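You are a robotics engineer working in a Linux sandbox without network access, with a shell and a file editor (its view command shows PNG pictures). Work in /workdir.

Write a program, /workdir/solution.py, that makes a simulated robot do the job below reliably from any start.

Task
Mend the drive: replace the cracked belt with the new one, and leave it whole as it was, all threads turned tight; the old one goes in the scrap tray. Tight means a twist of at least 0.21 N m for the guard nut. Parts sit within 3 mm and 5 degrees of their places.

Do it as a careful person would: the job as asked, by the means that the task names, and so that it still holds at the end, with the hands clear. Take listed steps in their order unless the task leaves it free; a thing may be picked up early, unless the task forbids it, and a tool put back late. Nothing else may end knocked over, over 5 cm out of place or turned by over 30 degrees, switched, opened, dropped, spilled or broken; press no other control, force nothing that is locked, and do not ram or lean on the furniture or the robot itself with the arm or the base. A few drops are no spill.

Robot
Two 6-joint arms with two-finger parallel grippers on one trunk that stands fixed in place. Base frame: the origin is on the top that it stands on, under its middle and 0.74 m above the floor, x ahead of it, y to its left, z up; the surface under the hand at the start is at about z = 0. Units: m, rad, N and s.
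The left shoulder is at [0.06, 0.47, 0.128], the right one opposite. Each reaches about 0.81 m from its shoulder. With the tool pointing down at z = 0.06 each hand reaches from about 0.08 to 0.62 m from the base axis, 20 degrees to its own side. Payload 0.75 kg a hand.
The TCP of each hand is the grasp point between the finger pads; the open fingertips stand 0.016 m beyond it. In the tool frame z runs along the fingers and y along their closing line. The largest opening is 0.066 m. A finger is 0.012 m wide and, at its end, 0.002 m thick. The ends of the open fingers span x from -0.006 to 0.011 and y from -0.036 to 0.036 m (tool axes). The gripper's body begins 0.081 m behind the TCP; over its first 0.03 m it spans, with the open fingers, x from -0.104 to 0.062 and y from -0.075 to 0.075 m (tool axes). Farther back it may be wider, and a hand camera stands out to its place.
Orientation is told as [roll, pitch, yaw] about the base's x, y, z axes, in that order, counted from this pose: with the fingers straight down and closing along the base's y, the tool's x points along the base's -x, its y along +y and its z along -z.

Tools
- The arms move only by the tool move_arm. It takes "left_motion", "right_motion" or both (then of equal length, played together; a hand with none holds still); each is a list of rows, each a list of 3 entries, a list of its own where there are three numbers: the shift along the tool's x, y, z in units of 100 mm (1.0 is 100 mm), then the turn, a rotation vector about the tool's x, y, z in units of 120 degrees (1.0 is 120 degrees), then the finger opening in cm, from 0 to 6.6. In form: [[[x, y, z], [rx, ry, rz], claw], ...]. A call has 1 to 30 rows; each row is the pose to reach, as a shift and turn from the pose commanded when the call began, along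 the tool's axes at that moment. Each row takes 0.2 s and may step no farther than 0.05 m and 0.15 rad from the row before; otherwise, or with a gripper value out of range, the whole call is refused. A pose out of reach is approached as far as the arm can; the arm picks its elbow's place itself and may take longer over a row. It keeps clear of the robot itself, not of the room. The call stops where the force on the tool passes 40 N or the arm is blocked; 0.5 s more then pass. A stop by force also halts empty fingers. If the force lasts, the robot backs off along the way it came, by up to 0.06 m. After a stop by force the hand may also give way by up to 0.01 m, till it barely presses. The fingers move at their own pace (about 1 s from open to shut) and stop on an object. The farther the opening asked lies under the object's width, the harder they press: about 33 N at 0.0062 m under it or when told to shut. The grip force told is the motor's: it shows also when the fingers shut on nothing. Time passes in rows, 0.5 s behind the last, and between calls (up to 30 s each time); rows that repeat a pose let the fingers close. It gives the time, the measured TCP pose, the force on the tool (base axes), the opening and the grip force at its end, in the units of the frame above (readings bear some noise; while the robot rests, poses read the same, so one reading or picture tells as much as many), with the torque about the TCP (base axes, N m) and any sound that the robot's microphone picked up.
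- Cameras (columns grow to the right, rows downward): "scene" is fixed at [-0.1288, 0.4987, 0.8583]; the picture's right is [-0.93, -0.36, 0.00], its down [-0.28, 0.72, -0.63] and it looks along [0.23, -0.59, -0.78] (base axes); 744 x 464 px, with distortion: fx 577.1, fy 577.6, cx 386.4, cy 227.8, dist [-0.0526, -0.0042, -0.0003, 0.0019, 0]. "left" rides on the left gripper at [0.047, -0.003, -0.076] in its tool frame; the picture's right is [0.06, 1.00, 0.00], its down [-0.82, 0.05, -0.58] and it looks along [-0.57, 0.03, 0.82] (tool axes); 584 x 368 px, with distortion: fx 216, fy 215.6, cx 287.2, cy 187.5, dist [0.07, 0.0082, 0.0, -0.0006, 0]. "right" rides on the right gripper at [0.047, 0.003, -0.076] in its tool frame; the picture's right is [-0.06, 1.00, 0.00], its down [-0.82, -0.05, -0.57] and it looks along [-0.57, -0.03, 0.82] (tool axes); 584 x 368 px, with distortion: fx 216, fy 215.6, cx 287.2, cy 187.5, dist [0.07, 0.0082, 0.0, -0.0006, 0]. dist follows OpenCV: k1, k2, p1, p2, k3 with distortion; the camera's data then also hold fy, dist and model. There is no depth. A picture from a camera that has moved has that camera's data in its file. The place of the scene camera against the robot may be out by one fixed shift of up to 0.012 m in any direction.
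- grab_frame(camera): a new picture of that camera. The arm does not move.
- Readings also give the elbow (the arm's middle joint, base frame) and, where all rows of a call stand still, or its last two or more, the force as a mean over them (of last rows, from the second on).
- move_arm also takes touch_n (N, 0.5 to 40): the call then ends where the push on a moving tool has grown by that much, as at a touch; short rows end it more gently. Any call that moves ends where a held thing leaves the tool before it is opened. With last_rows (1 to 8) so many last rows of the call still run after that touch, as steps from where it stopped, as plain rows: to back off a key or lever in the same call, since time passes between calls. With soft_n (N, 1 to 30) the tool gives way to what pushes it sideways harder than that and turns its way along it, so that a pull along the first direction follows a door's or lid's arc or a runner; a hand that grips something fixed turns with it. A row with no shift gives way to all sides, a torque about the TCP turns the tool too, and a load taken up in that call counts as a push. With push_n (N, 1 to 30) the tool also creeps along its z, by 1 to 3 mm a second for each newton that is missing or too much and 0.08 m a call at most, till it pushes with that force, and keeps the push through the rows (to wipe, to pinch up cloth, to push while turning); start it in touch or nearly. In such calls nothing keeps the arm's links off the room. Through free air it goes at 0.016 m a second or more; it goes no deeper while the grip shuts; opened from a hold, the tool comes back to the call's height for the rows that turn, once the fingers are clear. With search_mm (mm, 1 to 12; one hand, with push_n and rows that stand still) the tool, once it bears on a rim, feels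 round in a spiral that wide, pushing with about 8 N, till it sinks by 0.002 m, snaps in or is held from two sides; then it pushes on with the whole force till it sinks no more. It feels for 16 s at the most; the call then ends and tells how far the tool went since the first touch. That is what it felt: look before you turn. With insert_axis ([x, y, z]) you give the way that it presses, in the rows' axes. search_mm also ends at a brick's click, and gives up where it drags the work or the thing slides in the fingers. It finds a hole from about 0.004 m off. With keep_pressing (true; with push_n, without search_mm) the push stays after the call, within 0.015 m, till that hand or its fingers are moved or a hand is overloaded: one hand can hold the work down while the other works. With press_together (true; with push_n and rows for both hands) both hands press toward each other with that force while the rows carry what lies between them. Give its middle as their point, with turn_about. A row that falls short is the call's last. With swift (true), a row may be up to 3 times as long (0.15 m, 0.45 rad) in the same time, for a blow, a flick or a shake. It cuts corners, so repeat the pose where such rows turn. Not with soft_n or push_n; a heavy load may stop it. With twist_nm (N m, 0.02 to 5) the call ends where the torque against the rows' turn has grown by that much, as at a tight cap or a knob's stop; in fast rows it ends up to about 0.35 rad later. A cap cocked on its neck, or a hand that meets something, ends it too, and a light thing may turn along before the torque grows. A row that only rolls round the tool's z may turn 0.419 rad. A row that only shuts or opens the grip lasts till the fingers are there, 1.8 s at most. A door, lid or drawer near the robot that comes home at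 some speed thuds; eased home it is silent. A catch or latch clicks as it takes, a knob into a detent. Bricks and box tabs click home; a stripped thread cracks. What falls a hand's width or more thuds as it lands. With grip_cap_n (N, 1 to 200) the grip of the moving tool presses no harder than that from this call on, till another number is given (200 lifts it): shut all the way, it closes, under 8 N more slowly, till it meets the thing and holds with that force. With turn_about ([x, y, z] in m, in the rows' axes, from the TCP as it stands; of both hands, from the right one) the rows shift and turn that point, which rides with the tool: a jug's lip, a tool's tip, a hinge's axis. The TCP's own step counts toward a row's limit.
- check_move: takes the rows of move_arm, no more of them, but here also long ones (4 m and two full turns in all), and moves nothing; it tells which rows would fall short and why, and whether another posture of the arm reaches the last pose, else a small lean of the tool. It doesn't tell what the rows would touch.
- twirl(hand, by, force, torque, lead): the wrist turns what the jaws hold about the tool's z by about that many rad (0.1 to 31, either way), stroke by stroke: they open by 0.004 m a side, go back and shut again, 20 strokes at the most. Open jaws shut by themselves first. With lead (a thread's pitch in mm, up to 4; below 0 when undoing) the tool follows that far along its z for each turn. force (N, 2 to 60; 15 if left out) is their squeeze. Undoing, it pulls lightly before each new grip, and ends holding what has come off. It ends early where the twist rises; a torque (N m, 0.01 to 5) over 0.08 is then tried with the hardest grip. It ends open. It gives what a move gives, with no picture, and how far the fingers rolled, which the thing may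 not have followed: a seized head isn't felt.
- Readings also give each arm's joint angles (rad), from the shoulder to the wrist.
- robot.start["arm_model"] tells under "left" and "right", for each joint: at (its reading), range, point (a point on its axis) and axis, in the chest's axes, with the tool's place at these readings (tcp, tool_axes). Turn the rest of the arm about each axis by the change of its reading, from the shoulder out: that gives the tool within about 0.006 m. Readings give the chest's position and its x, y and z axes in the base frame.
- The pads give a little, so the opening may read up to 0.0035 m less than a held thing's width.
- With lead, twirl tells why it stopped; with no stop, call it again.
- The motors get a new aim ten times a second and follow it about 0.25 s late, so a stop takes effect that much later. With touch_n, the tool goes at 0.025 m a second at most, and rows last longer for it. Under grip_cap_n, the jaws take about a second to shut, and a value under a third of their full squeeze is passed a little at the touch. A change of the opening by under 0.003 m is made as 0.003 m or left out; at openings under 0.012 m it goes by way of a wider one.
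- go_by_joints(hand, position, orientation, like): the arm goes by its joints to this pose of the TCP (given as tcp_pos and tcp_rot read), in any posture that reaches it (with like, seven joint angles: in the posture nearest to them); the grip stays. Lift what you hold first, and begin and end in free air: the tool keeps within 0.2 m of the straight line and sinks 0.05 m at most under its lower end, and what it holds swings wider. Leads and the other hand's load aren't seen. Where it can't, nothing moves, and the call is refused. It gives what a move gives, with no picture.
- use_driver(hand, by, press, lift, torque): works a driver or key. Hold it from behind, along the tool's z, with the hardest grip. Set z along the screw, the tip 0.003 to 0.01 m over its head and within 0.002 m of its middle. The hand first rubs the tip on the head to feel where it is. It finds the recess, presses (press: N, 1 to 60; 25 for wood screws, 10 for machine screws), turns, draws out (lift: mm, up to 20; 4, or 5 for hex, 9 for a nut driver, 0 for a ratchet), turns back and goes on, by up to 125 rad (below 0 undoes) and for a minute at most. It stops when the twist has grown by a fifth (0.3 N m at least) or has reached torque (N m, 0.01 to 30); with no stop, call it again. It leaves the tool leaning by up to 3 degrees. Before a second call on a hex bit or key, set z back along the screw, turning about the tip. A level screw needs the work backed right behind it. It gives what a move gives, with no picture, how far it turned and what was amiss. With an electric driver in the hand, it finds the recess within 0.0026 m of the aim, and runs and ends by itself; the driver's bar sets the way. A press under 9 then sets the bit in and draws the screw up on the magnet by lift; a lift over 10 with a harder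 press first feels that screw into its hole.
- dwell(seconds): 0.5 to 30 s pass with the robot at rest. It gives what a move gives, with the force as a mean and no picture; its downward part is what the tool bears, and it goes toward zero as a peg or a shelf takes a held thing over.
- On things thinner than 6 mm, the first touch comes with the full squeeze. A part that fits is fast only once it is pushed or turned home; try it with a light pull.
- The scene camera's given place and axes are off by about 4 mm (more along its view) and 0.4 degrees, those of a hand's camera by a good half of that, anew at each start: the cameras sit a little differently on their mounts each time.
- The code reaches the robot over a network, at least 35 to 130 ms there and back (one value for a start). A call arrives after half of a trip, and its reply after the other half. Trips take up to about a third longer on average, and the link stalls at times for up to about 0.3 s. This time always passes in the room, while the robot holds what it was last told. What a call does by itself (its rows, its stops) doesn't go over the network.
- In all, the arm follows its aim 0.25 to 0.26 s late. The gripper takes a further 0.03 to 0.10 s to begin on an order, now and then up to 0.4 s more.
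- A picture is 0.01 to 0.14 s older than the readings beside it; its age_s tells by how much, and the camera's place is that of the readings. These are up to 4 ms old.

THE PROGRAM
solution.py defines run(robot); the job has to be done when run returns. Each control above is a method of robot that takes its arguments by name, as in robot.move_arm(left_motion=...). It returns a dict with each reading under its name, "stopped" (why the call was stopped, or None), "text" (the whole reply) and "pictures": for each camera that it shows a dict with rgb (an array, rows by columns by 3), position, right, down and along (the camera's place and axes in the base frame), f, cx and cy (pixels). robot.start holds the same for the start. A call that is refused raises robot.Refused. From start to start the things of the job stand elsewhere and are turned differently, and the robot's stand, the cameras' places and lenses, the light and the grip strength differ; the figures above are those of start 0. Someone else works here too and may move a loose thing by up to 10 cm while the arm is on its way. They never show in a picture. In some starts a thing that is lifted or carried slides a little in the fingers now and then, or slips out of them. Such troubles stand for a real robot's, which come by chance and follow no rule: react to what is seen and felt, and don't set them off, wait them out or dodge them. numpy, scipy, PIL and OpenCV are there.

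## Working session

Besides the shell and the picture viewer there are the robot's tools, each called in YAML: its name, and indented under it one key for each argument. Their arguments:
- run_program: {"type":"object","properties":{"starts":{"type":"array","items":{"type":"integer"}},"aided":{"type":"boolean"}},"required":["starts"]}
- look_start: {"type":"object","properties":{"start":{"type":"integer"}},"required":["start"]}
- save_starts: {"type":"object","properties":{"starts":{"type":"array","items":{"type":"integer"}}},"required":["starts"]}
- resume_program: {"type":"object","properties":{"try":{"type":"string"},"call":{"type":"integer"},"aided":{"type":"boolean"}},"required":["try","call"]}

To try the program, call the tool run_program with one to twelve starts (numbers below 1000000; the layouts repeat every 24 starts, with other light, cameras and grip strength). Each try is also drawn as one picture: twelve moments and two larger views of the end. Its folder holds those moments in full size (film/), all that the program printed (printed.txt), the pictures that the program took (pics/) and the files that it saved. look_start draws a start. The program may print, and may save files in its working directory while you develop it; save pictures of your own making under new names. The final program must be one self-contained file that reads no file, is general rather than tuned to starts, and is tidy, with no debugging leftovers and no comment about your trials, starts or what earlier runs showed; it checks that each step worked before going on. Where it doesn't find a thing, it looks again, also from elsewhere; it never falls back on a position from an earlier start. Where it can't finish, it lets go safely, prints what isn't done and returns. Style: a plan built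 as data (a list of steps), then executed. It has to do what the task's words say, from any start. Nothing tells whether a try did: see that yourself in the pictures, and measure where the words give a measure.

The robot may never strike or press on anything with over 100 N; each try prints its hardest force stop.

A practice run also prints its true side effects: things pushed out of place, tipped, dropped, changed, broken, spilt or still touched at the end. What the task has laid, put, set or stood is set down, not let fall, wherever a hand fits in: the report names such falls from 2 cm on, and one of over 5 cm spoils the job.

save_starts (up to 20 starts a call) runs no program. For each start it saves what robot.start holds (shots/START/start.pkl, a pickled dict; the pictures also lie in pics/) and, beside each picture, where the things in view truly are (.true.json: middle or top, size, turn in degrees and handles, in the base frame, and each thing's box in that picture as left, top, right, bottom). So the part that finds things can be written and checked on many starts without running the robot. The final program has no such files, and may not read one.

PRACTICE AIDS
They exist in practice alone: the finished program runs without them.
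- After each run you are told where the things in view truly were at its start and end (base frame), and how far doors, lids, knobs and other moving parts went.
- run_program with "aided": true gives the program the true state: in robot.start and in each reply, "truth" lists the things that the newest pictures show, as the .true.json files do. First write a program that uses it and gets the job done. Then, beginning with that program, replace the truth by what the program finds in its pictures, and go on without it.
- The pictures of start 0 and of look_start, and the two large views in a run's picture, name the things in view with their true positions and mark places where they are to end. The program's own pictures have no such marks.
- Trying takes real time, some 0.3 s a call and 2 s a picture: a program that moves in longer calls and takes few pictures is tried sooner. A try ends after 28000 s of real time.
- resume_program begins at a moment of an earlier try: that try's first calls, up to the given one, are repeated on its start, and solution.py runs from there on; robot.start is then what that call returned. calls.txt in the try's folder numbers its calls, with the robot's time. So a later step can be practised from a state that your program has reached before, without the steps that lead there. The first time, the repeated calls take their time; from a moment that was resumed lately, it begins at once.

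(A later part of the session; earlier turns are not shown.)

```bash
cd /workdir && cat dev/devlib.py dev/explore.py dev/mk.sh dev/maps.py dev/plot.py dev/mont.py dev/pp.sh
```

```text
# ================================================================ development only
import pickle, time, os
np.set_printoptions(suppress=True, linewidth=200)
class Log:
    def __init__(s, robot):
        s.r = robot; s.start = robot.start; s.Refused = robot.Refused; s.log = [('start', {}, robot.start)]; s.truth = {}
    def __getattr__(s, n):
        if n.startswith('__') or n == 'r': raise AttributeError(n)
        f = getattr(s.r, n)
        def g(**kw):
            r = f(**kw); s.log.append((n, kw, r))
            if r.get('truth'): s.truth = r['truth']
            if n != 'grab_frame':
                extra = [l for l in r['text'].split('\n') if not l.startswith(('left_', 'right_', 'clock', 'chest', 'left j', 'right j'))]
                if extra and any(extra): print('   [%d %s]' % (len(s.log) - 1, n), ' | '.join(extra))
            return r
        return g
    def save(s): pickle.dump(s.log, open('log.pkl', 'wb'))
    def __getstate__(s): return {}
def mmdeg(d): return np.r_[d[:3] / MM, d[3:] / DEG].round(1)
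def overlay(p, z=2):
    im = cv2.resize(p.rgb, None, fx=z, fy=z, interpolation=cv2.INTER_CUBIC)
    if hasattr(p, 'fitted'):
        e, s, ok = p.fitted
        for k, u in enumerate(e.pixels):
            col = (0, 0, 255) if ok[k] < .3 else (0, 255, 255) if abs(s[k]) < .7 else (255, 0, 255)
            cv2.circle(im, tuple((((u + .5) * z - .5) * 16).round().astype(int)), 12, col, -1, cv2.LINE_AA, 4)
    return im
def truth_of(robot, name):
    return [t for t in robot.start['truth'] if t['name'] == name and 'centre' in t]

def _make(name): return globals()[name].__new__(globals()[name])
class _P(pickle.Pickler):
    def persistent_id(s, o):
        if isinstance(o, Log): return 'ROBOT'
        if isinstance(o, (type, Shape)) or callable(o):
            for k, v in globals().items():
                if v is o and (isinstance(o, Shape) or getattr(o, '__module__', '') == __name__): return k
class _U(pickle.Unpickler):
    def persistent_load(s, k): return s.robot if k == 'ROBOT' else globals()[k]
def dump_state(o, path):
    with open(path, 'wb') as f: _P(f, 2).dump(o)
def load_state(path, robot=None):
    u = _U(open(path, 'rb')); u.robot = robot; return u.load()
class X:
    def __init__(s, robot):
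        s.robot = robot; s.belief = B = Belief()
        g = truth_of(robot, 'belt guard')[0]; s.sg = 1 if g['centre'][1] > 0 else -1
        s.near, s.far = [Arm(robot, B, k) for k in ('left', 'right')[::s.sg]]
        s.drive = Body(B, 'drive', DRIVE); s.drive.put(None, flat(*g['centre'][:2], 0, g['yaw'] * DEG), spread(1, 0, 0, .5))
        s.guard = Body(B, 'guard', GUARD); s.guard.put(s.drive, flat(z=.09), spread(.2, .1, .05, .1))
        s.nuts = [Body(B, 'nut%d' % k, NUT) for k in (0, 1)]
        for n, x in zip(s.nuts, (-.112, .112)): n.put(s.drive, flat(x, 0, .108), spread(.1, .1, .05, 0))
        s.bodies = [s.drive, s.guard, *s.nuts]
    def look(s, arm, wanted=None, rough=(), p=None):
        p = p or arm.picture(); before = arm.pose(); t0 = time.time()
        s.belief.mean, s.belief.cov, q = fit(s.belief, arm, p, s.bodies, wanted or s.bodies, rough)
        n = len(s.robot.log) - 1
        print('look', n, arm.side, 'arm moved', mmdeg(offset(arm.pose(), before)), {b.name: (int(v[0]), round(float(v[1]), 2)) for b, v in q.items()}, '%.1fs' % (time.time() - t0))
        cv2.imwrite('look%03d.jpg' % n, overlay(p)[..., ::-1])
        return p
    def go(s, arm, goal, claw=None, trim=False, **kw):
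        arm.glide(goal, claw, **kw); e = mmdeg(offset(arm.pose(), goal)); n = len(s.robot.log)
        if trim: ok = arm.trim(goal)
        print('go', n - 1, goal[:3, 3].round(3), 'err', e, ('trim %d %s' % (len(s.robot.log) - n, mmdeg(offset(arm.pose(), goal))) if trim else ''), 'F', arm.force, 'gap', arm.gap, arm.stopped)
    def at(s, x, y, z, yaw=0): return s.drive.pose() @ grip_at(x, y, z, yaw * DEG)
    def checkpoint(s):
        n = len(s.robot.log) - 1; dump_state(s, 'state%03d.pkl' % n); print('checkpoint', n)
    def calibrate(s):
        a = s.near
        s.go(s.far, grip_at(.2, -s.sg * .3, .28))
        s.go(a, s.at(-.16, 0, .22)); p = a.picture(); print('mount', a.find_mount([p])); s.look(a, rough=[s.drive, s.guard], p=p)
        s.go(a, s.at(-.12, 0, .17, 30 * s.sg)); s.look(a)
        s.go(a, s.at(0, 0, .18, 0)); s.look(a)
        s.go(a, s.at(.06, 0, .17, 0)); s.look(a)
def resume(robot, path):
    s = load_state('/workdir/runs/' + path, robot)
    return s
def run(robot):
    r = Log(robot)
    try: main(r)
    finally: r.save()
def unscrew(s, nut, turns=6.3):
    a = s.near; robot = s.robot
    P = nut.pose(); goal = a.pose(); yaw = heading(s.drive.pose())
    s.go(a, grip_at(*P[:2, 3], .16, yaw), claw=.042, trim=True); s.look(a)
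    P = nut.pose(); s.go(a, grip_at(*P[:2, 3], .129, yaw), trim=True, pace=.01)
    lo, hi = a.roll_room()
    for ang in (lo, hi):
        print(robot.check_move(**{a.side + '_motion': [[[0, 0, 0], [0, 0, float(x) / (120 * DEG)], 4.2] for x in np.linspace(0, ang, 9)[1:]]})['text'])
    return lo, hi
def strokes(s, nut, lo, hi, turns=6.3):
    a = s.near; robot = s.robot
    a.roll([(hi, 0, .04)]); span = hi - lo; n = int(np.ceil(turns * 2 * np.pi / span))
    for k in range(n):
        before = a.pose(); up = -span / 2 / np.pi * 1.25 * MM
        a.roll([(0, 0, .022), (-span, up, .022)] + ([(-span, up, .038), (0, up, .038)] if k < n - 1 else [(-span / 2, up, .022)][:0]))
        print('stroke', mmdeg(offset(a.pose(), before)), a.gap, a.force, a.torque, a.joints.round(2), robot.log[-1][2]['clock'], a.stopped)
def tr(robot, name): print('   TRUTH', [(t['name'], t['centre'], t['yaw'], t['tilt']) for t in robot.truth if name in t['name'] and 'centre' in t])
#!/bin/bash
# usage: mk.sh main_file  -> exploratory solution.py
cd /workdir; cat src/a_*.py src/b_*.py src/c_*.py src/d_*.py src/e_*.py dev/devlib.py dev/explore.py $1 > solution.py; python3 -m py_compile solution.py
import json,glob,numpy as np,cv2,pickle
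S=420
def things(i):
    T={}
    for f in sorted(glob.glob(f'shots/{i}/pics/000_*.true.json')):
        for t in json.load(open(f))['things']:
            if 'centre' in t: T[(t['name'],tuple(t['centre']))]=t
    return list(T.values())
tiles=[]
for i in range(24):
    im=np.full((int(1.0*S),int(1.4*S),3),255,np.uint8)
    P=lambda x,y:(int((0.7-y)*S),int((0.62-x)*S))
    for y in(.47,-.47):
        cv2.circle(im,P(.06,y),int(.105*S),(0,0,0),1)
        for r in (.2,.45): cv2.circle(im,P(.06,y),int(r*S),(220,220,220),1)
    cv2.circle(im,P(0,0),int(.045*S),(0,0,0),1)
    s=''
    for t in things(i):
        a=np.radians(t['yaw']);R=np.array([[np.cos(a),-np.sin(a)],[np.sin(a),np.cos(a)]])
        c=np.array([[1,1],[1,-1],[-1,-1],[-1,1]])*t['size'][:2]/2@R.T+t['centre'][:2]
        col={'new belt':(0,160,0),'belt guard':(0,200,230),'scrap tray':(0,0,220),'leaflet':(200,0,0)}.get(t['name'],(99,99,99))
        cv2.polylines(im,[np.array([P(*p) for p in c])],True,col,2)
        if t['name']=='leaflet': cv2.line(im,P(*c[1]),P(*c[2]),(255,0,255),2)
        if t['name']=='new belt': cv2.circle(im,P(*(c[0]+c[1])/2),3,col,-1)
        if t['name'] not in('guard nut',): s+=' | %s %s %d'%(t['name'],t['centre'][:2],t['yaw'])
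    print(i,s)
    cv2.putText(im,str(i),(5,25),0,1,(0,0,0),2); cv2.rectangle(im,(0,0),im.shape[1::-1],(0,0,0),1)
    tiles.append(cv2.resize(im,None,fx=.8,fy=.8,interpolation=cv2.INTER_AREA))
cv2.imwrite('pics/m.png',np.vstack([np.hstack(tiles[k:k+4]) for k in range(0,24,4)]))
import numpy as np,cv2
def scatter(x,y,c=None,title='',w=310,h=250):
    im=np.full((h,w,3),255,np.uint8)
    if len(x):
        x0,x1,y0,y1=x.min(),x.max()+1e-9,y.min(),y.max()+1e-9
        c=np.zeros(len(x)) if c is None else (c-c.min())/(np.ptp(c)+1e-9)
        col=cv2.applyColorMap((c*255).astype(np.uint8)[:,None],cv2.COLORMAP_JET)[:,0]
        for a,b,k in zip(x,y,col): cv2.circle(im,(int(10+(a-x0)/(x1-x0)*(w-20)),int(h-10-(b-y0)/(y1-y0)*(h-40))),2,tuple(int(v) for v in k),-1)
        cv2.putText(im,'x %.2f..%.2f y %.1f..%.1f'%(x0,x1,y0,y1),(3,24),0,.4,(0,0,0))
    cv2.putText(im,title,(3,11),0,.4,(0,0,0)); cv2.rectangle(im,(0,0),(w,h),(0,0,0)); return im
def grid(rows,path='/workdir/pics/m.png'): cv2.imwrite(path,np.vstack([np.hstack(r) for r in rows]))
#!/usr/bin/env python3
import sys,glob,os
from PIL import Image,ImageDraw
def mont(files,out,cols=3,scale=1.0,crop=None):
    ims=[Image.open(f).convert('RGB') for f in files]
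    if crop: ims=[i.crop(crop) for i in ims]
    ims=[i.resize((int(i.width*scale),int(i.height*scale)),Image.LANCZOS) for i in ims]
    w=max(i.width for i in ims);h=max(i.height for i in ims)
    W=Image.new('RGB',(w*cols,h*((len(ims)+cols-1)//cols)))
    for k,(i,f) in enumerate(zip(ims,files)):
        d=ImageDraw.Draw(i); d.rectangle([0,0,7*len(os.path.basename(f)),12],fill=(0,0,0)); d.text((2,0),os.path.basename(f),fill=(255,255,0))
        W.paste(i,((k%cols)*w,(k//cols)*h))
    W.save(out)
if __name__=='__main__':
    import argparse
    a=argparse.ArgumentParser(); a.add_argument('files',nargs='+'); a.add_argument('-o',default='/workdir/pics/m.png'); a.add_argument('-c',type=int,default=3); a.add_argument('-s',type=float,default=1); a.add_argument('--crop',type=int,nargs=4)
    a=a.parse_args(); mont(a.files,a.o,a.c,a.s,a.crop)
#!/bin/bash
sed -e 's/stops so far: [0-9]*, the hardest at [0-9]* N//' /workdir/runs/$1/printed.txt | grep -v '^ *\[[0-9]* move_arm\] *$' | cut -c1-${2:-200}
```

```bash
cd /workdir && python3 dev/maps.py | cut -c1-330 && cat dev/m9.py dev/m10.py dev/m7.py dev/m8.py
```

```text
0  | new belt [0.023, -0.132] 31 | belt guard [0.12, 0.1] -90 | leaflet [0.397, 0.025] -89 | scrap tray [0.195, -0.22] -90
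1  | large toothed pulley [0.12, 0.152] -90 | new belt [0.041, -0.27] 71 | belt guard [0.12, 0.1] -90 | cracked belt [0.12, 0.101] -90 | leaflet [0.378, 0.21] -109 | scrap tray [0.195, -0.22] -90
2  | large toothed pulley [0.18, -0.152] 90 | small toothed pulley [0.18, -0.04] 90 | new belt [0.273, 0.191] 85 | belt guard [0.18, -0.1] 90 | large pulley flange [0.18, -0.152] 90 | cracked belt [0.18, -0.101] 90 | scrap tray [0.105, 0.22] 90
3  | large toothed pulley [0.12, 0.152] -90 | small toothed pulley [0.12, 0.04] -90 | new belt [0.018, -0.237] -22 | belt guard [0.12, 0.1] -90 | large pulley flange [0.12, 0.152] -90 | small pulley flange [0.12, 0.04] -90 | cracked belt [0.12, 0.101] -90 | leaflet [0.351, 0.177] -74 | scrap tray [0.195, -0.22] -90
4  | new belt [0.303, 0.017] 140 | belt guard [0.18, -0.1] 90 | scrap tray [0.214, 0.249] 179
5  | new belt [0.035, -0.181] -100 | belt guard [0.12, 0.1] -90 | leaflet [0.419, 0.225] -92 | scrap tray [0.195, -0.22] -90
6  | large toothed pulley [0.13, -0.152] 90 | small toothed pulley [0.13, -0.04] 90 | new belt [0.25, 0.092] 92 | belt guard [0.13, -0.1] 90 | large pulley flange [0.13, -0.152] 90 | small pulley flange [0.13, -0.04] 90 | cracked belt [0.13, -0.101] 90 | scrap tray [0.055, 0.22] 90
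7  | large toothed pulley [0.13, -0.152] 90 | small toothed pulley [0.13, -0.04] 90 | new belt [0.215, 0.1] 91 | belt guard [0.13, -0.1] 90 | large pulley flange [0.13, -0.152] 90 | small pulley flange [0.13, -0.04] 90 | cracked belt [0.13, -0.101] 90 | scrap tray [0.055, 0.22] 90
8  | large toothed pulley [0.12, 0.152] -90 | small toothed pulley [0.12, 0.04] -90 | new belt [0.032, -0.178] -80 | belt guard [0.12, 0.1] -90 | large pulley flange [0.12, 0.152] -90 | small pulley flange [0.12, 0.04] -90 | cracked belt [0.12, 0.101] -90 | leaflet [0.447, 0.209] -95 | scrap tray [0.195, -0.22] -90
9  | large toothed pulley [0.12, 0.152] -90 | small toothed pulley [0.12, 0.04] -90 | new belt [0.019, -0.214] 153 | belt guard [0.12, 0.1] -90 | large pulley flange [0.12, 0.152] -90 | small pulley flange [0.12, 0.04] -90 | cracked belt [0.12, 0.101] -90 | leaflet [0.411, 0.06] -92 | scrap tray [0.195, -0.22] -90
10  | large toothed pulley [0.12, 0.152] -90 | small toothed pulley [0.12, 0.04] -90 | new belt [0.048, -0.264] -93 | belt guard [0.12, 0.1] -90 | large pulley flange [0.12, 0.152] -90 | small pulley flange [0.12, 0.04] -90 | cracked belt [0.12, 0.101] -90 | scrap tray [0.195, -0.22] -90 | leaflet [0.505, -0.019] -73
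11  | large toothed pulley [0.12, 0.152] -90 | small toothed pulley [0.12, 0.04] -90 | new belt [0.024, -0.146] -50 | belt guard [0.12, 0.1] -90 | large pulley flange [0.12, 0.152] -90 | cracked belt [0.12, 0.101] -90 | leaflet [0.47, 0.204] -77 | scrap tray [0.195, -0.22] -90
12  | large toothed pulley [0.13, -0.202] 90 | small toothed pulley [0.13, -0.09] 90 | new belt [0.25, -0.052] -76 | belt guard [0.13, -0.15] 90 | large pulley flange [0.13, -0.202] 90 | cracked belt [0.13, -0.151] 90
13  | large toothed pulley [0.18, -0.152] 90 | small toothed pulley [0.18, -0.04] 90 | new belt [0.276, 0.047] 73 | belt guard [0.18, -0.1] 90 | large pulley flange [0.18, -0.152] 90 | small pulley flange [0.18, -0.04] 90 | cracked belt [0.18, -0.101] 90 | scrap tray [0.105, 0.22] 90
14  | large toothed pulley [0.18, -0.152] 90 | small toothed pulley [0.18, -0.04] 90 | new belt [0.273, -0.007] -78 | belt guard [0.18, -0.1] 90 | large pulley flange [0.18, -0.152] 90 | small pulley flange [0.18, -0.04] 90 | cracked belt [0.18, -0.101] 90 | scrap tray [0.105, 0.22] 90
15  | large toothed pulley [0.12, 0.152] -90 | small toothed pulley [0.12, 0.04] -90 | new belt [0.018, -0.171] 100 | belt guard [0.12, 0.1] -90 | large pulley flange [0.12, 0.152] -90 | small pulley flange [0.12, 0.04] -90 | cracked belt [0.12, 0.101] -90 | leaflet [0.401, 0.224] -100 | scrap tray [0.195, -0.22] -90
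16  | new belt [0.239, 0.073] 70 | belt guard [0.13, -0.1] 90 | scrap tray [0.055, 0.22] 90
17  | new belt [0.218, 0.13] 100 | belt guard [0.13, -0.1] 90 | scrap tray [0.055, 0.22] 90
18  | large toothed pulley [0.12, 0.152] -90 | small toothed pulley [0.12, 0.04] -90 | new belt [0.022, -0.276] 142 | belt guard [0.12, 0.1] -90 | large pulley flange [0.12, 0.152] -90 | small pulley flange [0.12, 0.04] -90 | cracked belt [0.12, 0.101] -90 | leaflet [0.378, 0.198] -85 | scrap tray [0.195, -0.22] -90
19  | large toothed pulley [0.12, 0.152] -90 | new belt [0.019, -0.198] -65 | belt guard [0.12, 0.1] -90 | cracked belt [0.12, 0.101] -90 | leaflet [0.411, 0.184] -98 | scrap tray [0.195, -0.22] -90
20  | large toothed pulley [0.18, -0.152] 90 | small toothed pulley [0.18, -0.04] 90 | new belt [0.27, 0.13] -52 | belt guard [0.18, -0.1] 90 | large pulley flange [0.18, -0.152] 90 | small pulley flange [0.18, -0.04] 90 | cracked belt [0.18, -0.101] 90 | scrap tray [0.105, 0.22] 90
21  | large toothed pulley [0.18, -0.152] 90 | small toothed pulley [0.18, -0.04] 90 | new belt [0.287, 0.05] 58 | belt guard [0.18, -0.1] 90 | large pulley flange [0.18, -0.152] 90 | small pulley flange [0.18, -0.04] 90 | cracked belt [0.18, -0.101] 90 | scrap tray [0.105, 0.22] 90
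22  | large toothed pulley [0.12, 0.152] -90 | new belt [0.011, -0.321] 165 | belt guard [0.12, 0.1] -90 | cracked belt [0.12, 0.101] -90 | leaflet [0.441, 0.184] -85 | scrap tray [0.195, -0.22] -90
23  | large toothed pulley [0.12, 0.152] -90 | small toothed pulley [0.12, 0.04] -90 | new belt [0.003, -0.135] 42 | belt guard [0.12, 0.1] -90 | large pulley flange [0.12, 0.152] -90 | cracked belt [0.12, 0.101] -90 | leaflet [0.412, 0.093] -92 | scrap tray [0.195, -0.22] -90
def main(robot):
    s = resume(robot, '012_start0/state066.pkl'); a = s.near; B = s.belief
    D = lambda: s.drive.pose()
    def goal(b, x, y, z): 
        T = D() @ flat(x * MM, y * MM, z * MM); held = inv(a.pose()) @ b.pose()
        if b is not s.guard: T = T @ flat(yaw=heading(inv(D()) @ s.at(0, 0, 0) @ held))
        return T @ inv(held)
    def where(tag, b): print(tag, b.name, mmdeg(offset(inv(D()) @ b.pose())), a.force, a.torque, a.gap, a.stopped, robot.log[-1][2]['clock'])
    def pick(b, z, yaw, claw):
        G = lambda h: grip_at(*b.pose()[:2, 3], z + h, yaw)
        s.go(a, G(.15), claw=claw); s.go(a, G(.05)); s.look(a, [b]); s.go(a, G(0), trim=True, pace=.01); a.set_claw(0); s.look(a, [b]); b.hand_to(a, spread(1, 1, 1, 1 if b is s.guard else 0)); s.go(a, raised(a.pose(), .15))
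    def probe(b, x0, z0, top, offsets, name):
        for dx, dy in offsets:
            print('=====', b.name, dx, dy)
            a.glide(goal(b, x0 + dx, dy, top + 25), pace=.01); s.look(a, [b, s.drive] + ([s.old] if b in s.fl else [s.guard] if b in s.nuts else s.fl))
            g = goal(b, x0 + dx, dy, top + 4); a.glide(g, pace=.007); a.trim(g, side=.4 * MM); where('above', b); s.look(a, [b]); tr(robot, name)
            a.glide(goal(b, x0 + dx, dy, z0 - 4), pace=.002); where('down', b); s.look(a, [b]); tr(robot, name)
            if (dx, dy) != offsets[-1]: a.glide(raised(a.pose(), .025), pace=.005); where('up', b)
    for f, x, offs in zip(s.fl, (-52, 60), (((0, 3), (0, 2), (0, 1), (0, 0)), ((2, 2),))):
        pick(f, .022, -1.57, .04)
        s.go(a, s.at(x * MM, 0, .17))
        probe(f, x, 73, 83, offs, 'flange')
        if f is s.fl[1]: a.follow([a.joints] * 2, push_n=12, search_mm=5); where('searched', f)
        for n in (10, 20, 30):
            a.follow([a.joints] * 6, push_n=n); where('pushed %d' % n, f)
            if 'heard' in a.text: break
        s.look(a, [f]); tr(robot, 'flange')
        a.set_claw(.04); f.put(s.drive, flat(x * MM, 0, .073), spread(.2, .2, .1, 0)); s.go(a, raised(a.pose(), .08)); s.look(a, [f, s.drive]); tr(robot, 'flange')
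    s.checkpoint()
    s.go(a, grip_at(.2, .3, .2, -1))
    pick(s.guard, .038, heading(s.guard.pose()), .04)
    s.go(a, grip_at(.2, .3, .2, -1.57)); s.go(a, s.at(0, 0, .19))
    probe(s.guard, 0, 90, 107, ((0, 3), (0, 2), (2, 0), (0, 1), (0, 0)), 'belt guard')
    if (inv(D()) @ s.guard.pose())[2, 3] > .094: a.follow([a.joints] * 2, push_n=8, search_mm=5); where('searched', s.guard)
    a.set_claw(.04); s.guard.put(s.drive, flat(0, 0, .09), spread(1, .2, .1, .5)); s.go(a, raised(a.pose(), .06)); s.look(a, [s.guard, s.drive]); tr(robot, 'guard')
    s.checkpoint()
    for nut, x, offs in zip(s.nuts, (-112, 112), (((0, 3), (0, 2), (0, 1), (0, 0)), ((0, 0),))):
        pick(nut, .021, -1.57, .045)
        s.go(a, s.at(x * MM, 0, .18))
        probe(nut, x, 115, 122, offs, 'nut')
        s.checkpoint()
        lo, hi = a.roll_room(); a.roll([(lo, 0, .022), (lo, 0, .038)]); span = hi - lo; where('rolled back', nut)
        for k in range(9):
            before = a.pose(); dn = span / 2 / np.pi * 1.25 * MM
            a.roll([(0, 0, .022), (span, dn, .022)], twist_nm=.12); where('stroke %d' % k, nut); print(a.joints.round(2))
            if a.stopped: break
            a.roll([(0, 0, .038), (-span, 0, .038)])
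        s.look(a, [s.guard]); tr(robot, 'nut'); s.checkpoint()
        a.read(robot.twirl(hand=a.side, by=3, torque=.3, lead=1.25)); where('twirled', nut)
        a.claw = .045; nut.put(s.drive, flat(x * MM, 0, .108), spread(.2, 1, .1, 0)); s.go(a, raised(a.pose(), .05)); s.go(a, s.at(x * MM, 0, .18)); s.look(a, [s.guard, nut]); tr(robot, 'nut')
    s.checkpoint()
def main(robot):
    s = X(robot); s.calibrate(); a = s.near; nut = s.nuts[0]
    P = nut.pose(); yaw = heading(s.drive.pose())
    s.go(a, grip_at(*P[:2, 3], .16, yaw), claw=.042, trim=True); s.look(a)
    P = nut.pose(); s.go(a, grip_at(*P[:2, 3], .129, yaw), trim=True, pace=.01)
    a.set_claw(0)
    def say(tag): print(tag, 'j6 %.1f' % (a.joints[5] / DEG), 'torque', a.torque, 'F', a.force, a.gap, robot.log[-1][2]['%s_gripper_force' % a.side], a.stopped)
    def pic(): robot.grab_frame(camera=a.side); tr(robot, 'nut')
    say('held'); pic()
    for k in range(12):
        a.roll([(-3 * DEG, 0, 0), (-3 * DEG, 0, 0)]); say('undo %d' % (3 * k + 3))
    pic(); a.roll([(-30 * DEG, 0, 0)]); say('undone'); pic()
    a.roll([(20 * DEG, 0, 0)]); say('back')
    for k in range(45):
        a.roll([(4 * DEG, 0, 0), (4 * DEG, 0, 0)]); say('do %d' % (4 * k + 4 - 46))
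        if k % 6 == 5: pic()
        if 'heard' in a.text: break
    pic()
def main(robot):
    s = resume(robot, '012_start0/state066.pkl'); a = s.far; B = s.belief; old = s.old
    s.go(s.near, s.at(0, 0, .22, 180)); s.go(s.near, grip_at(.15, .28, .25, -1.57))
    s.go(a, grip_at(.12, -.2, .22, 1.57)); p = a.picture(); print('mount', a.find_mount([p]))
    s.go(a, s.at(.16, 0, .2, 180)); s.look(a, [s.drive, old], rough=[s.drive, old])
    s.go(a, s.at(.1, 0, .16, 180)); s.look(a, [s.drive, old])
    s.go(a, s.at(.04, 0, .14, 180)); s.look(a, [s.drive, old])
    G = lambda z: s.drive.pose() @ grip_at(.015, .0228, z, np.pi - BELT_LEAN)
    s.go(a, G(.11), claw=.025); s.look(a, [s.drive, old])
    s.go(a, G(.075), trim=True, pace=.01); s.look(a, [s.drive, old])
    a.set_claw(0); print('gap', a.gap); s.look(a, [old]); old.hand_to(a, spread(1, 1, 1, 1)); tr(robot, 'cracked')
    s.checkpoint()
    for dz in (.005, .005, .01, .02):
        s.go(a, raised(a.pose(), dz), pace=.003); s.look(a, [old]); tr(robot, 'cracked'); print(mmdeg(offset(old.pose())), [t for t in robot.truth if 'cracked' in t['name']])
    robot.grab_frame(camera='scene')
    s.checkpoint()
def main(robot):
    s = resume(robot, '013_start0/state036.pkl'); a = s.far; B = s.belief; old = s.old
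    def goal(x, y, z, yaw=0): return s.drive.pose() @ flat(x * MM, y * MM, z * MM, yaw * DEG) @ inv(inv(a.pose()) @ old.pose())
    def where(tag): print(tag, mmdeg(offset(inv(s.drive.pose()) @ old.pose())), a.force, a.gap)
    for x, y, yaw, search in ((0, 0, 0, 0), (2, 0, 0, 0), (-2, 0, 0, 0), (0, 2, 0, 0), (0, -2, 0, 0), (0, 0, 2, 0), (3, 2, 0, 1), (-2, -3, 1, 1)):
        print('=====', x, y, yaw, search)
        a.glide(goal(x, y, 95, yaw)); a.glide(goal(x, y, 79, yaw), pace=.005); a.trim(goal(x, y, 79, yaw), side=.8 * MM); where('above')
        if search:
            a.follow([a.joints] * 2, push_n=8, search_mm=5); where('searched')
        else:
            a.glide(goal(x, y, 66, yaw), pace=.002); where('down')
            if (inv(s.drive.pose()) @ old.pose())[2, 3] < .070: a.glide(goal(x, y, 55, yaw), pace=.002); where('down')
        s.look(a, [old]); tr(robot, 'cracked')
        a.glide(raised(a.pose(), .03), pace=.005)
    s.checkpoint()
```

View /workdir/pics/m.png

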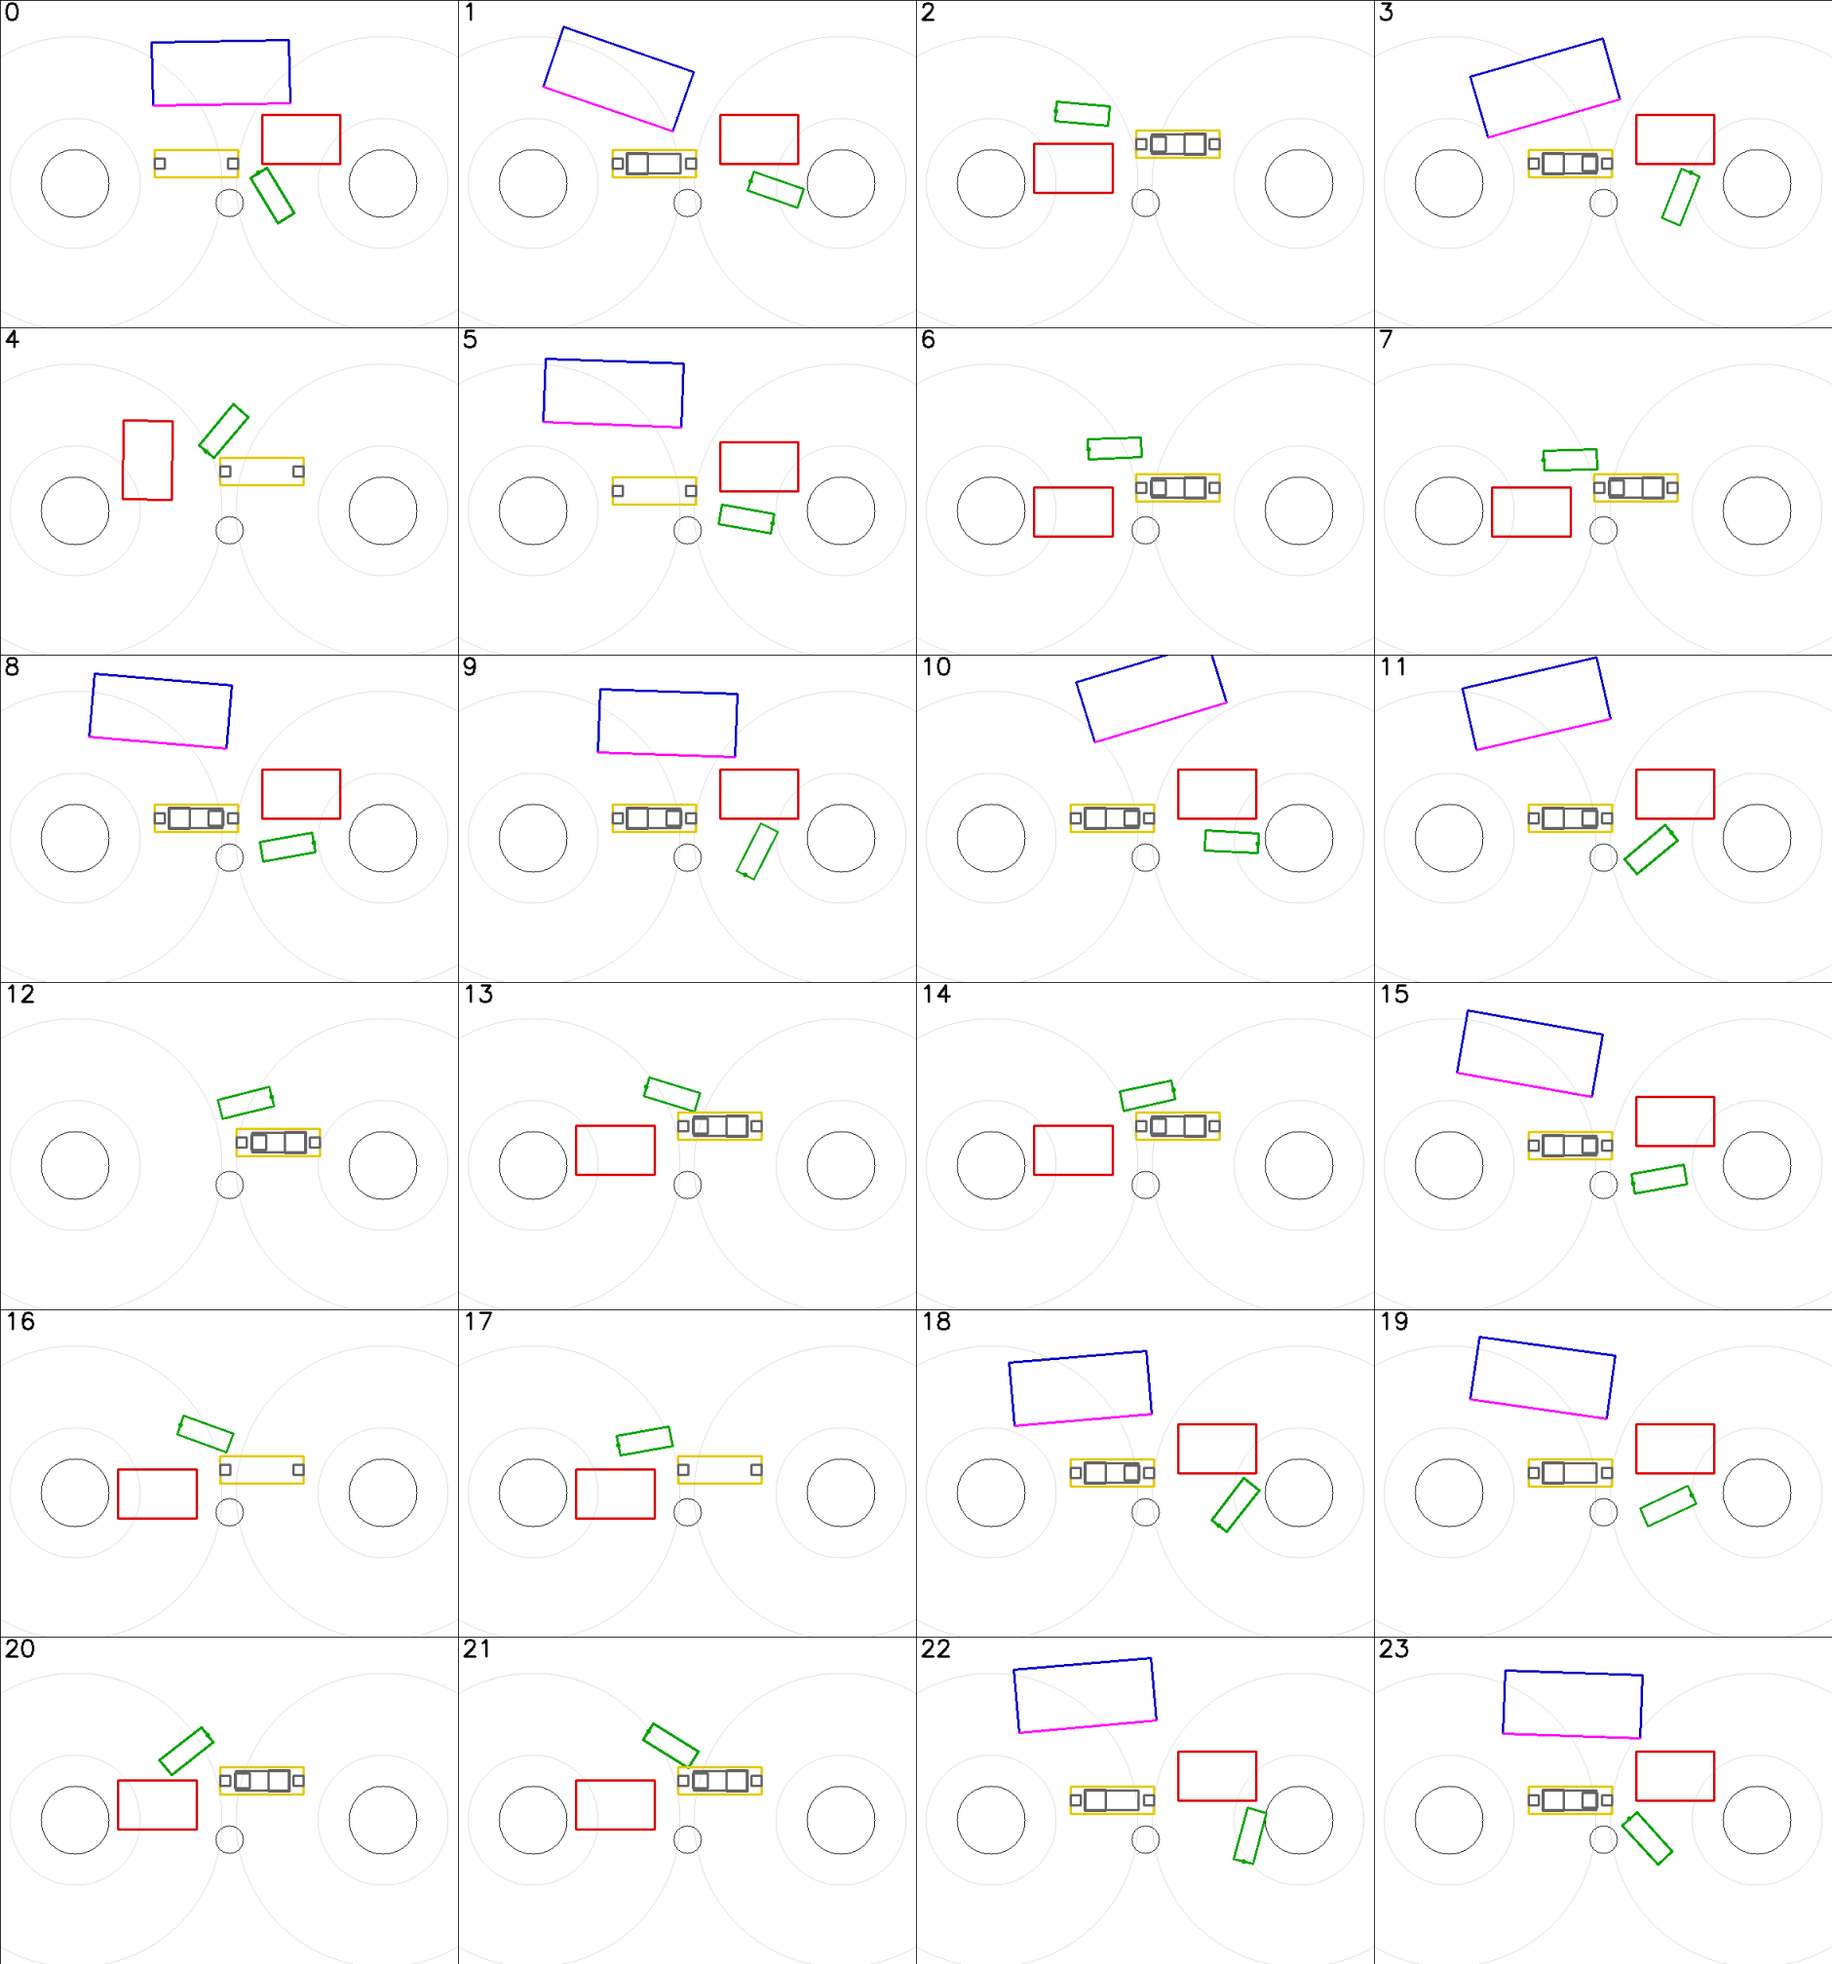

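View /workdir/start0/pics/000_scene.png

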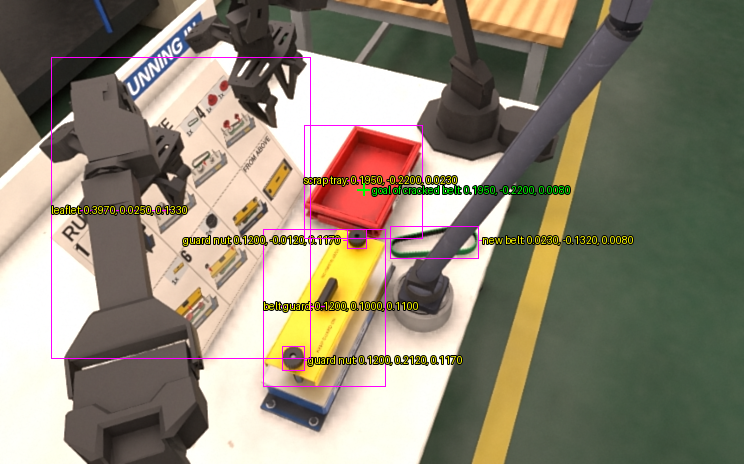

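```bash
cd /workdir && ls pics runs runs/005_start0 runs/005_start0/pics | head -100; cat dev/top.py; cat dev/t8.py
```

```text
pics:
a.png
m.png
m0.png
m1.png
m2.png

runs:
002_start1
004_start0
005_start0
005_start2
005_start5
006_start0
007_start0
008_start0
009_start0
010_start0
011_start0
012_start0
013_start0
014_start0
015_start0
016_start0
016_start2

runs/005_start0:
calls.txt
film
film.png
log.pkl
pics
printed.txt
solution.py

runs/005_start0/pics:
000_left.json
000_left.png
000_right.json
000_right.png
000_scene.json
000_scene.png
003_left.json
003_left.png
006_left.json
006_left.png
008_left.json
008_left.png
010_left.json
010_left.png
013_left.json
013_left.png
015_left.json
015_left.png
017_left.json
017_left.png
020_left.json
020_left.png
022_left.json
022_left.png
025_left.json
025_left.png
027_left.json
027_left.png
029_left.json
029_left.png
032_left.json
032_left.png
034_left.json
034_left.png
036_left.json
036_left.png
039_left.json
039_left.png
060_left.json
060_left.png
082_left.json
082_left.png
103_left.json
103_left.png
107_right.json
107_right.png
110_right.json
110_right.png
112_right.json
112_right.png
115_right.json
115_right.png
117_right.json
117_right.png
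import pickle,numpy as np,cv2,sys
def proj(c,P):
    d=P-c['position']; z=d@c['along']; x=d@c['right']/z; y=d@c['down']/z
    k1,k2,p1,p2,k3=c['dist']; r=x*x+y*y; s=1+k1*r+k2*r*r+k3*r**3
    return np.stack([c['f']*(x*s+2*p1*x*y+p2*(r+2*x*x))+c['cx'],c['fy']*(y*s+p1*(r+2*y*y)+2*p2*x*y)+c['cy']],-1)
out=[]
for s in map(int,sys.argv[1:]):
    c=pickle.load(open(f'shots/{s}/start.pkl','rb'))['pictures']['scene']
    xs=np.arange(0.6,-0.25,-0.002); ys=np.arange(0.65,-0.65,-0.002)
    X,Y=np.meshgrid(xs,ys,indexing='ij'); uv=proj(c,np.stack([X,Y,0*X],-1)).astype(np.float32)
    im=cv2.remap(c['rgb'],uv[...,0],uv[...,1],cv2.INTER_LINEAR)
    for x in np.arange(-0.2,0.6,0.1):
        r=int((0.6-x)/0.002); im[r,::4]=(0,255,255); cv2.putText(im,f'{x:.1f}',(0,r),0,0.4,(255,0,255))
    for y in np.arange(-0.6,0.61,0.1):
        r=int((0.65-y)/0.002); im[::4,r]=(0,255,255); cv2.putText(im,f'{y:.1f}',(r,420),0,0.4,(255,0,255))
    cv2.putText(im,str(s),(30,30),0,1,(255,0,255),2)
    out.append(im)
while len(out)%3: out.append(out[0]*0)
cv2.imwrite('pics/m.png',np.vstack([np.hstack(out[i:i+3]) for i in range(0,len(out),3)])[...,::-1])
import sys,pickle; sys.path.insert(0,'/workdir')
from solution import *
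ims=[]
B=[((-32,32),(-75,75),(-115,-81)),((30,62),(-16,16),(-100,-68)),((-125,-30),(-25,25),(-150,-95))]
for i,side in ((4,'left'),(4,'right'),(16,'left'),(17,'right'),(13,'left'),(21,'right'),(3,'left'),(14,'left')):
    st=pickle.load(open(f'shots/{i}/start.pkl','rb')); p=Picture(st['pictures']['scene']); z=3
    class R: start=st
    T=Arm(R,Belief(),side).pose()
    im=cv2.resize(p.rgb,None,fx=z,fy=z,interpolation=cv2.INTER_CUBIC); im=(255*(im/255.)**.6).astype(np.uint8)
    for b in B:
        c=box(*b,0)[0]; u=((p.project(apply(T,c))+.5)*z).astype(int)
        for a in range(8):
            for k in (1,2,4):
                if not a&k: cv2.line(im,tuple(u[a].tolist()),tuple(u[a|k].tolist()),(255,0,255),1)
    u=((p.project(apply(T,[[-.02,0,-.08]]))[0]+.5)*z).astype(int)
    im=np.pad(im,((300,300),(300,300),(0,0))); ims.append(im[u[1]+70:u[1]+530,u[0]+70:u[0]+530])
cv2.imwrite('pics/m.png',np.vstack([np.hstack(ims[:4]),np.hstack(ims[4:])])[...,::-1])
```

```bash
cd /workdir && python3 dev/mont.py shots/{1,3,5,9,10,22}/pics/000_scene.png -c 2 -s 1.2
```

```text
(no output)
```

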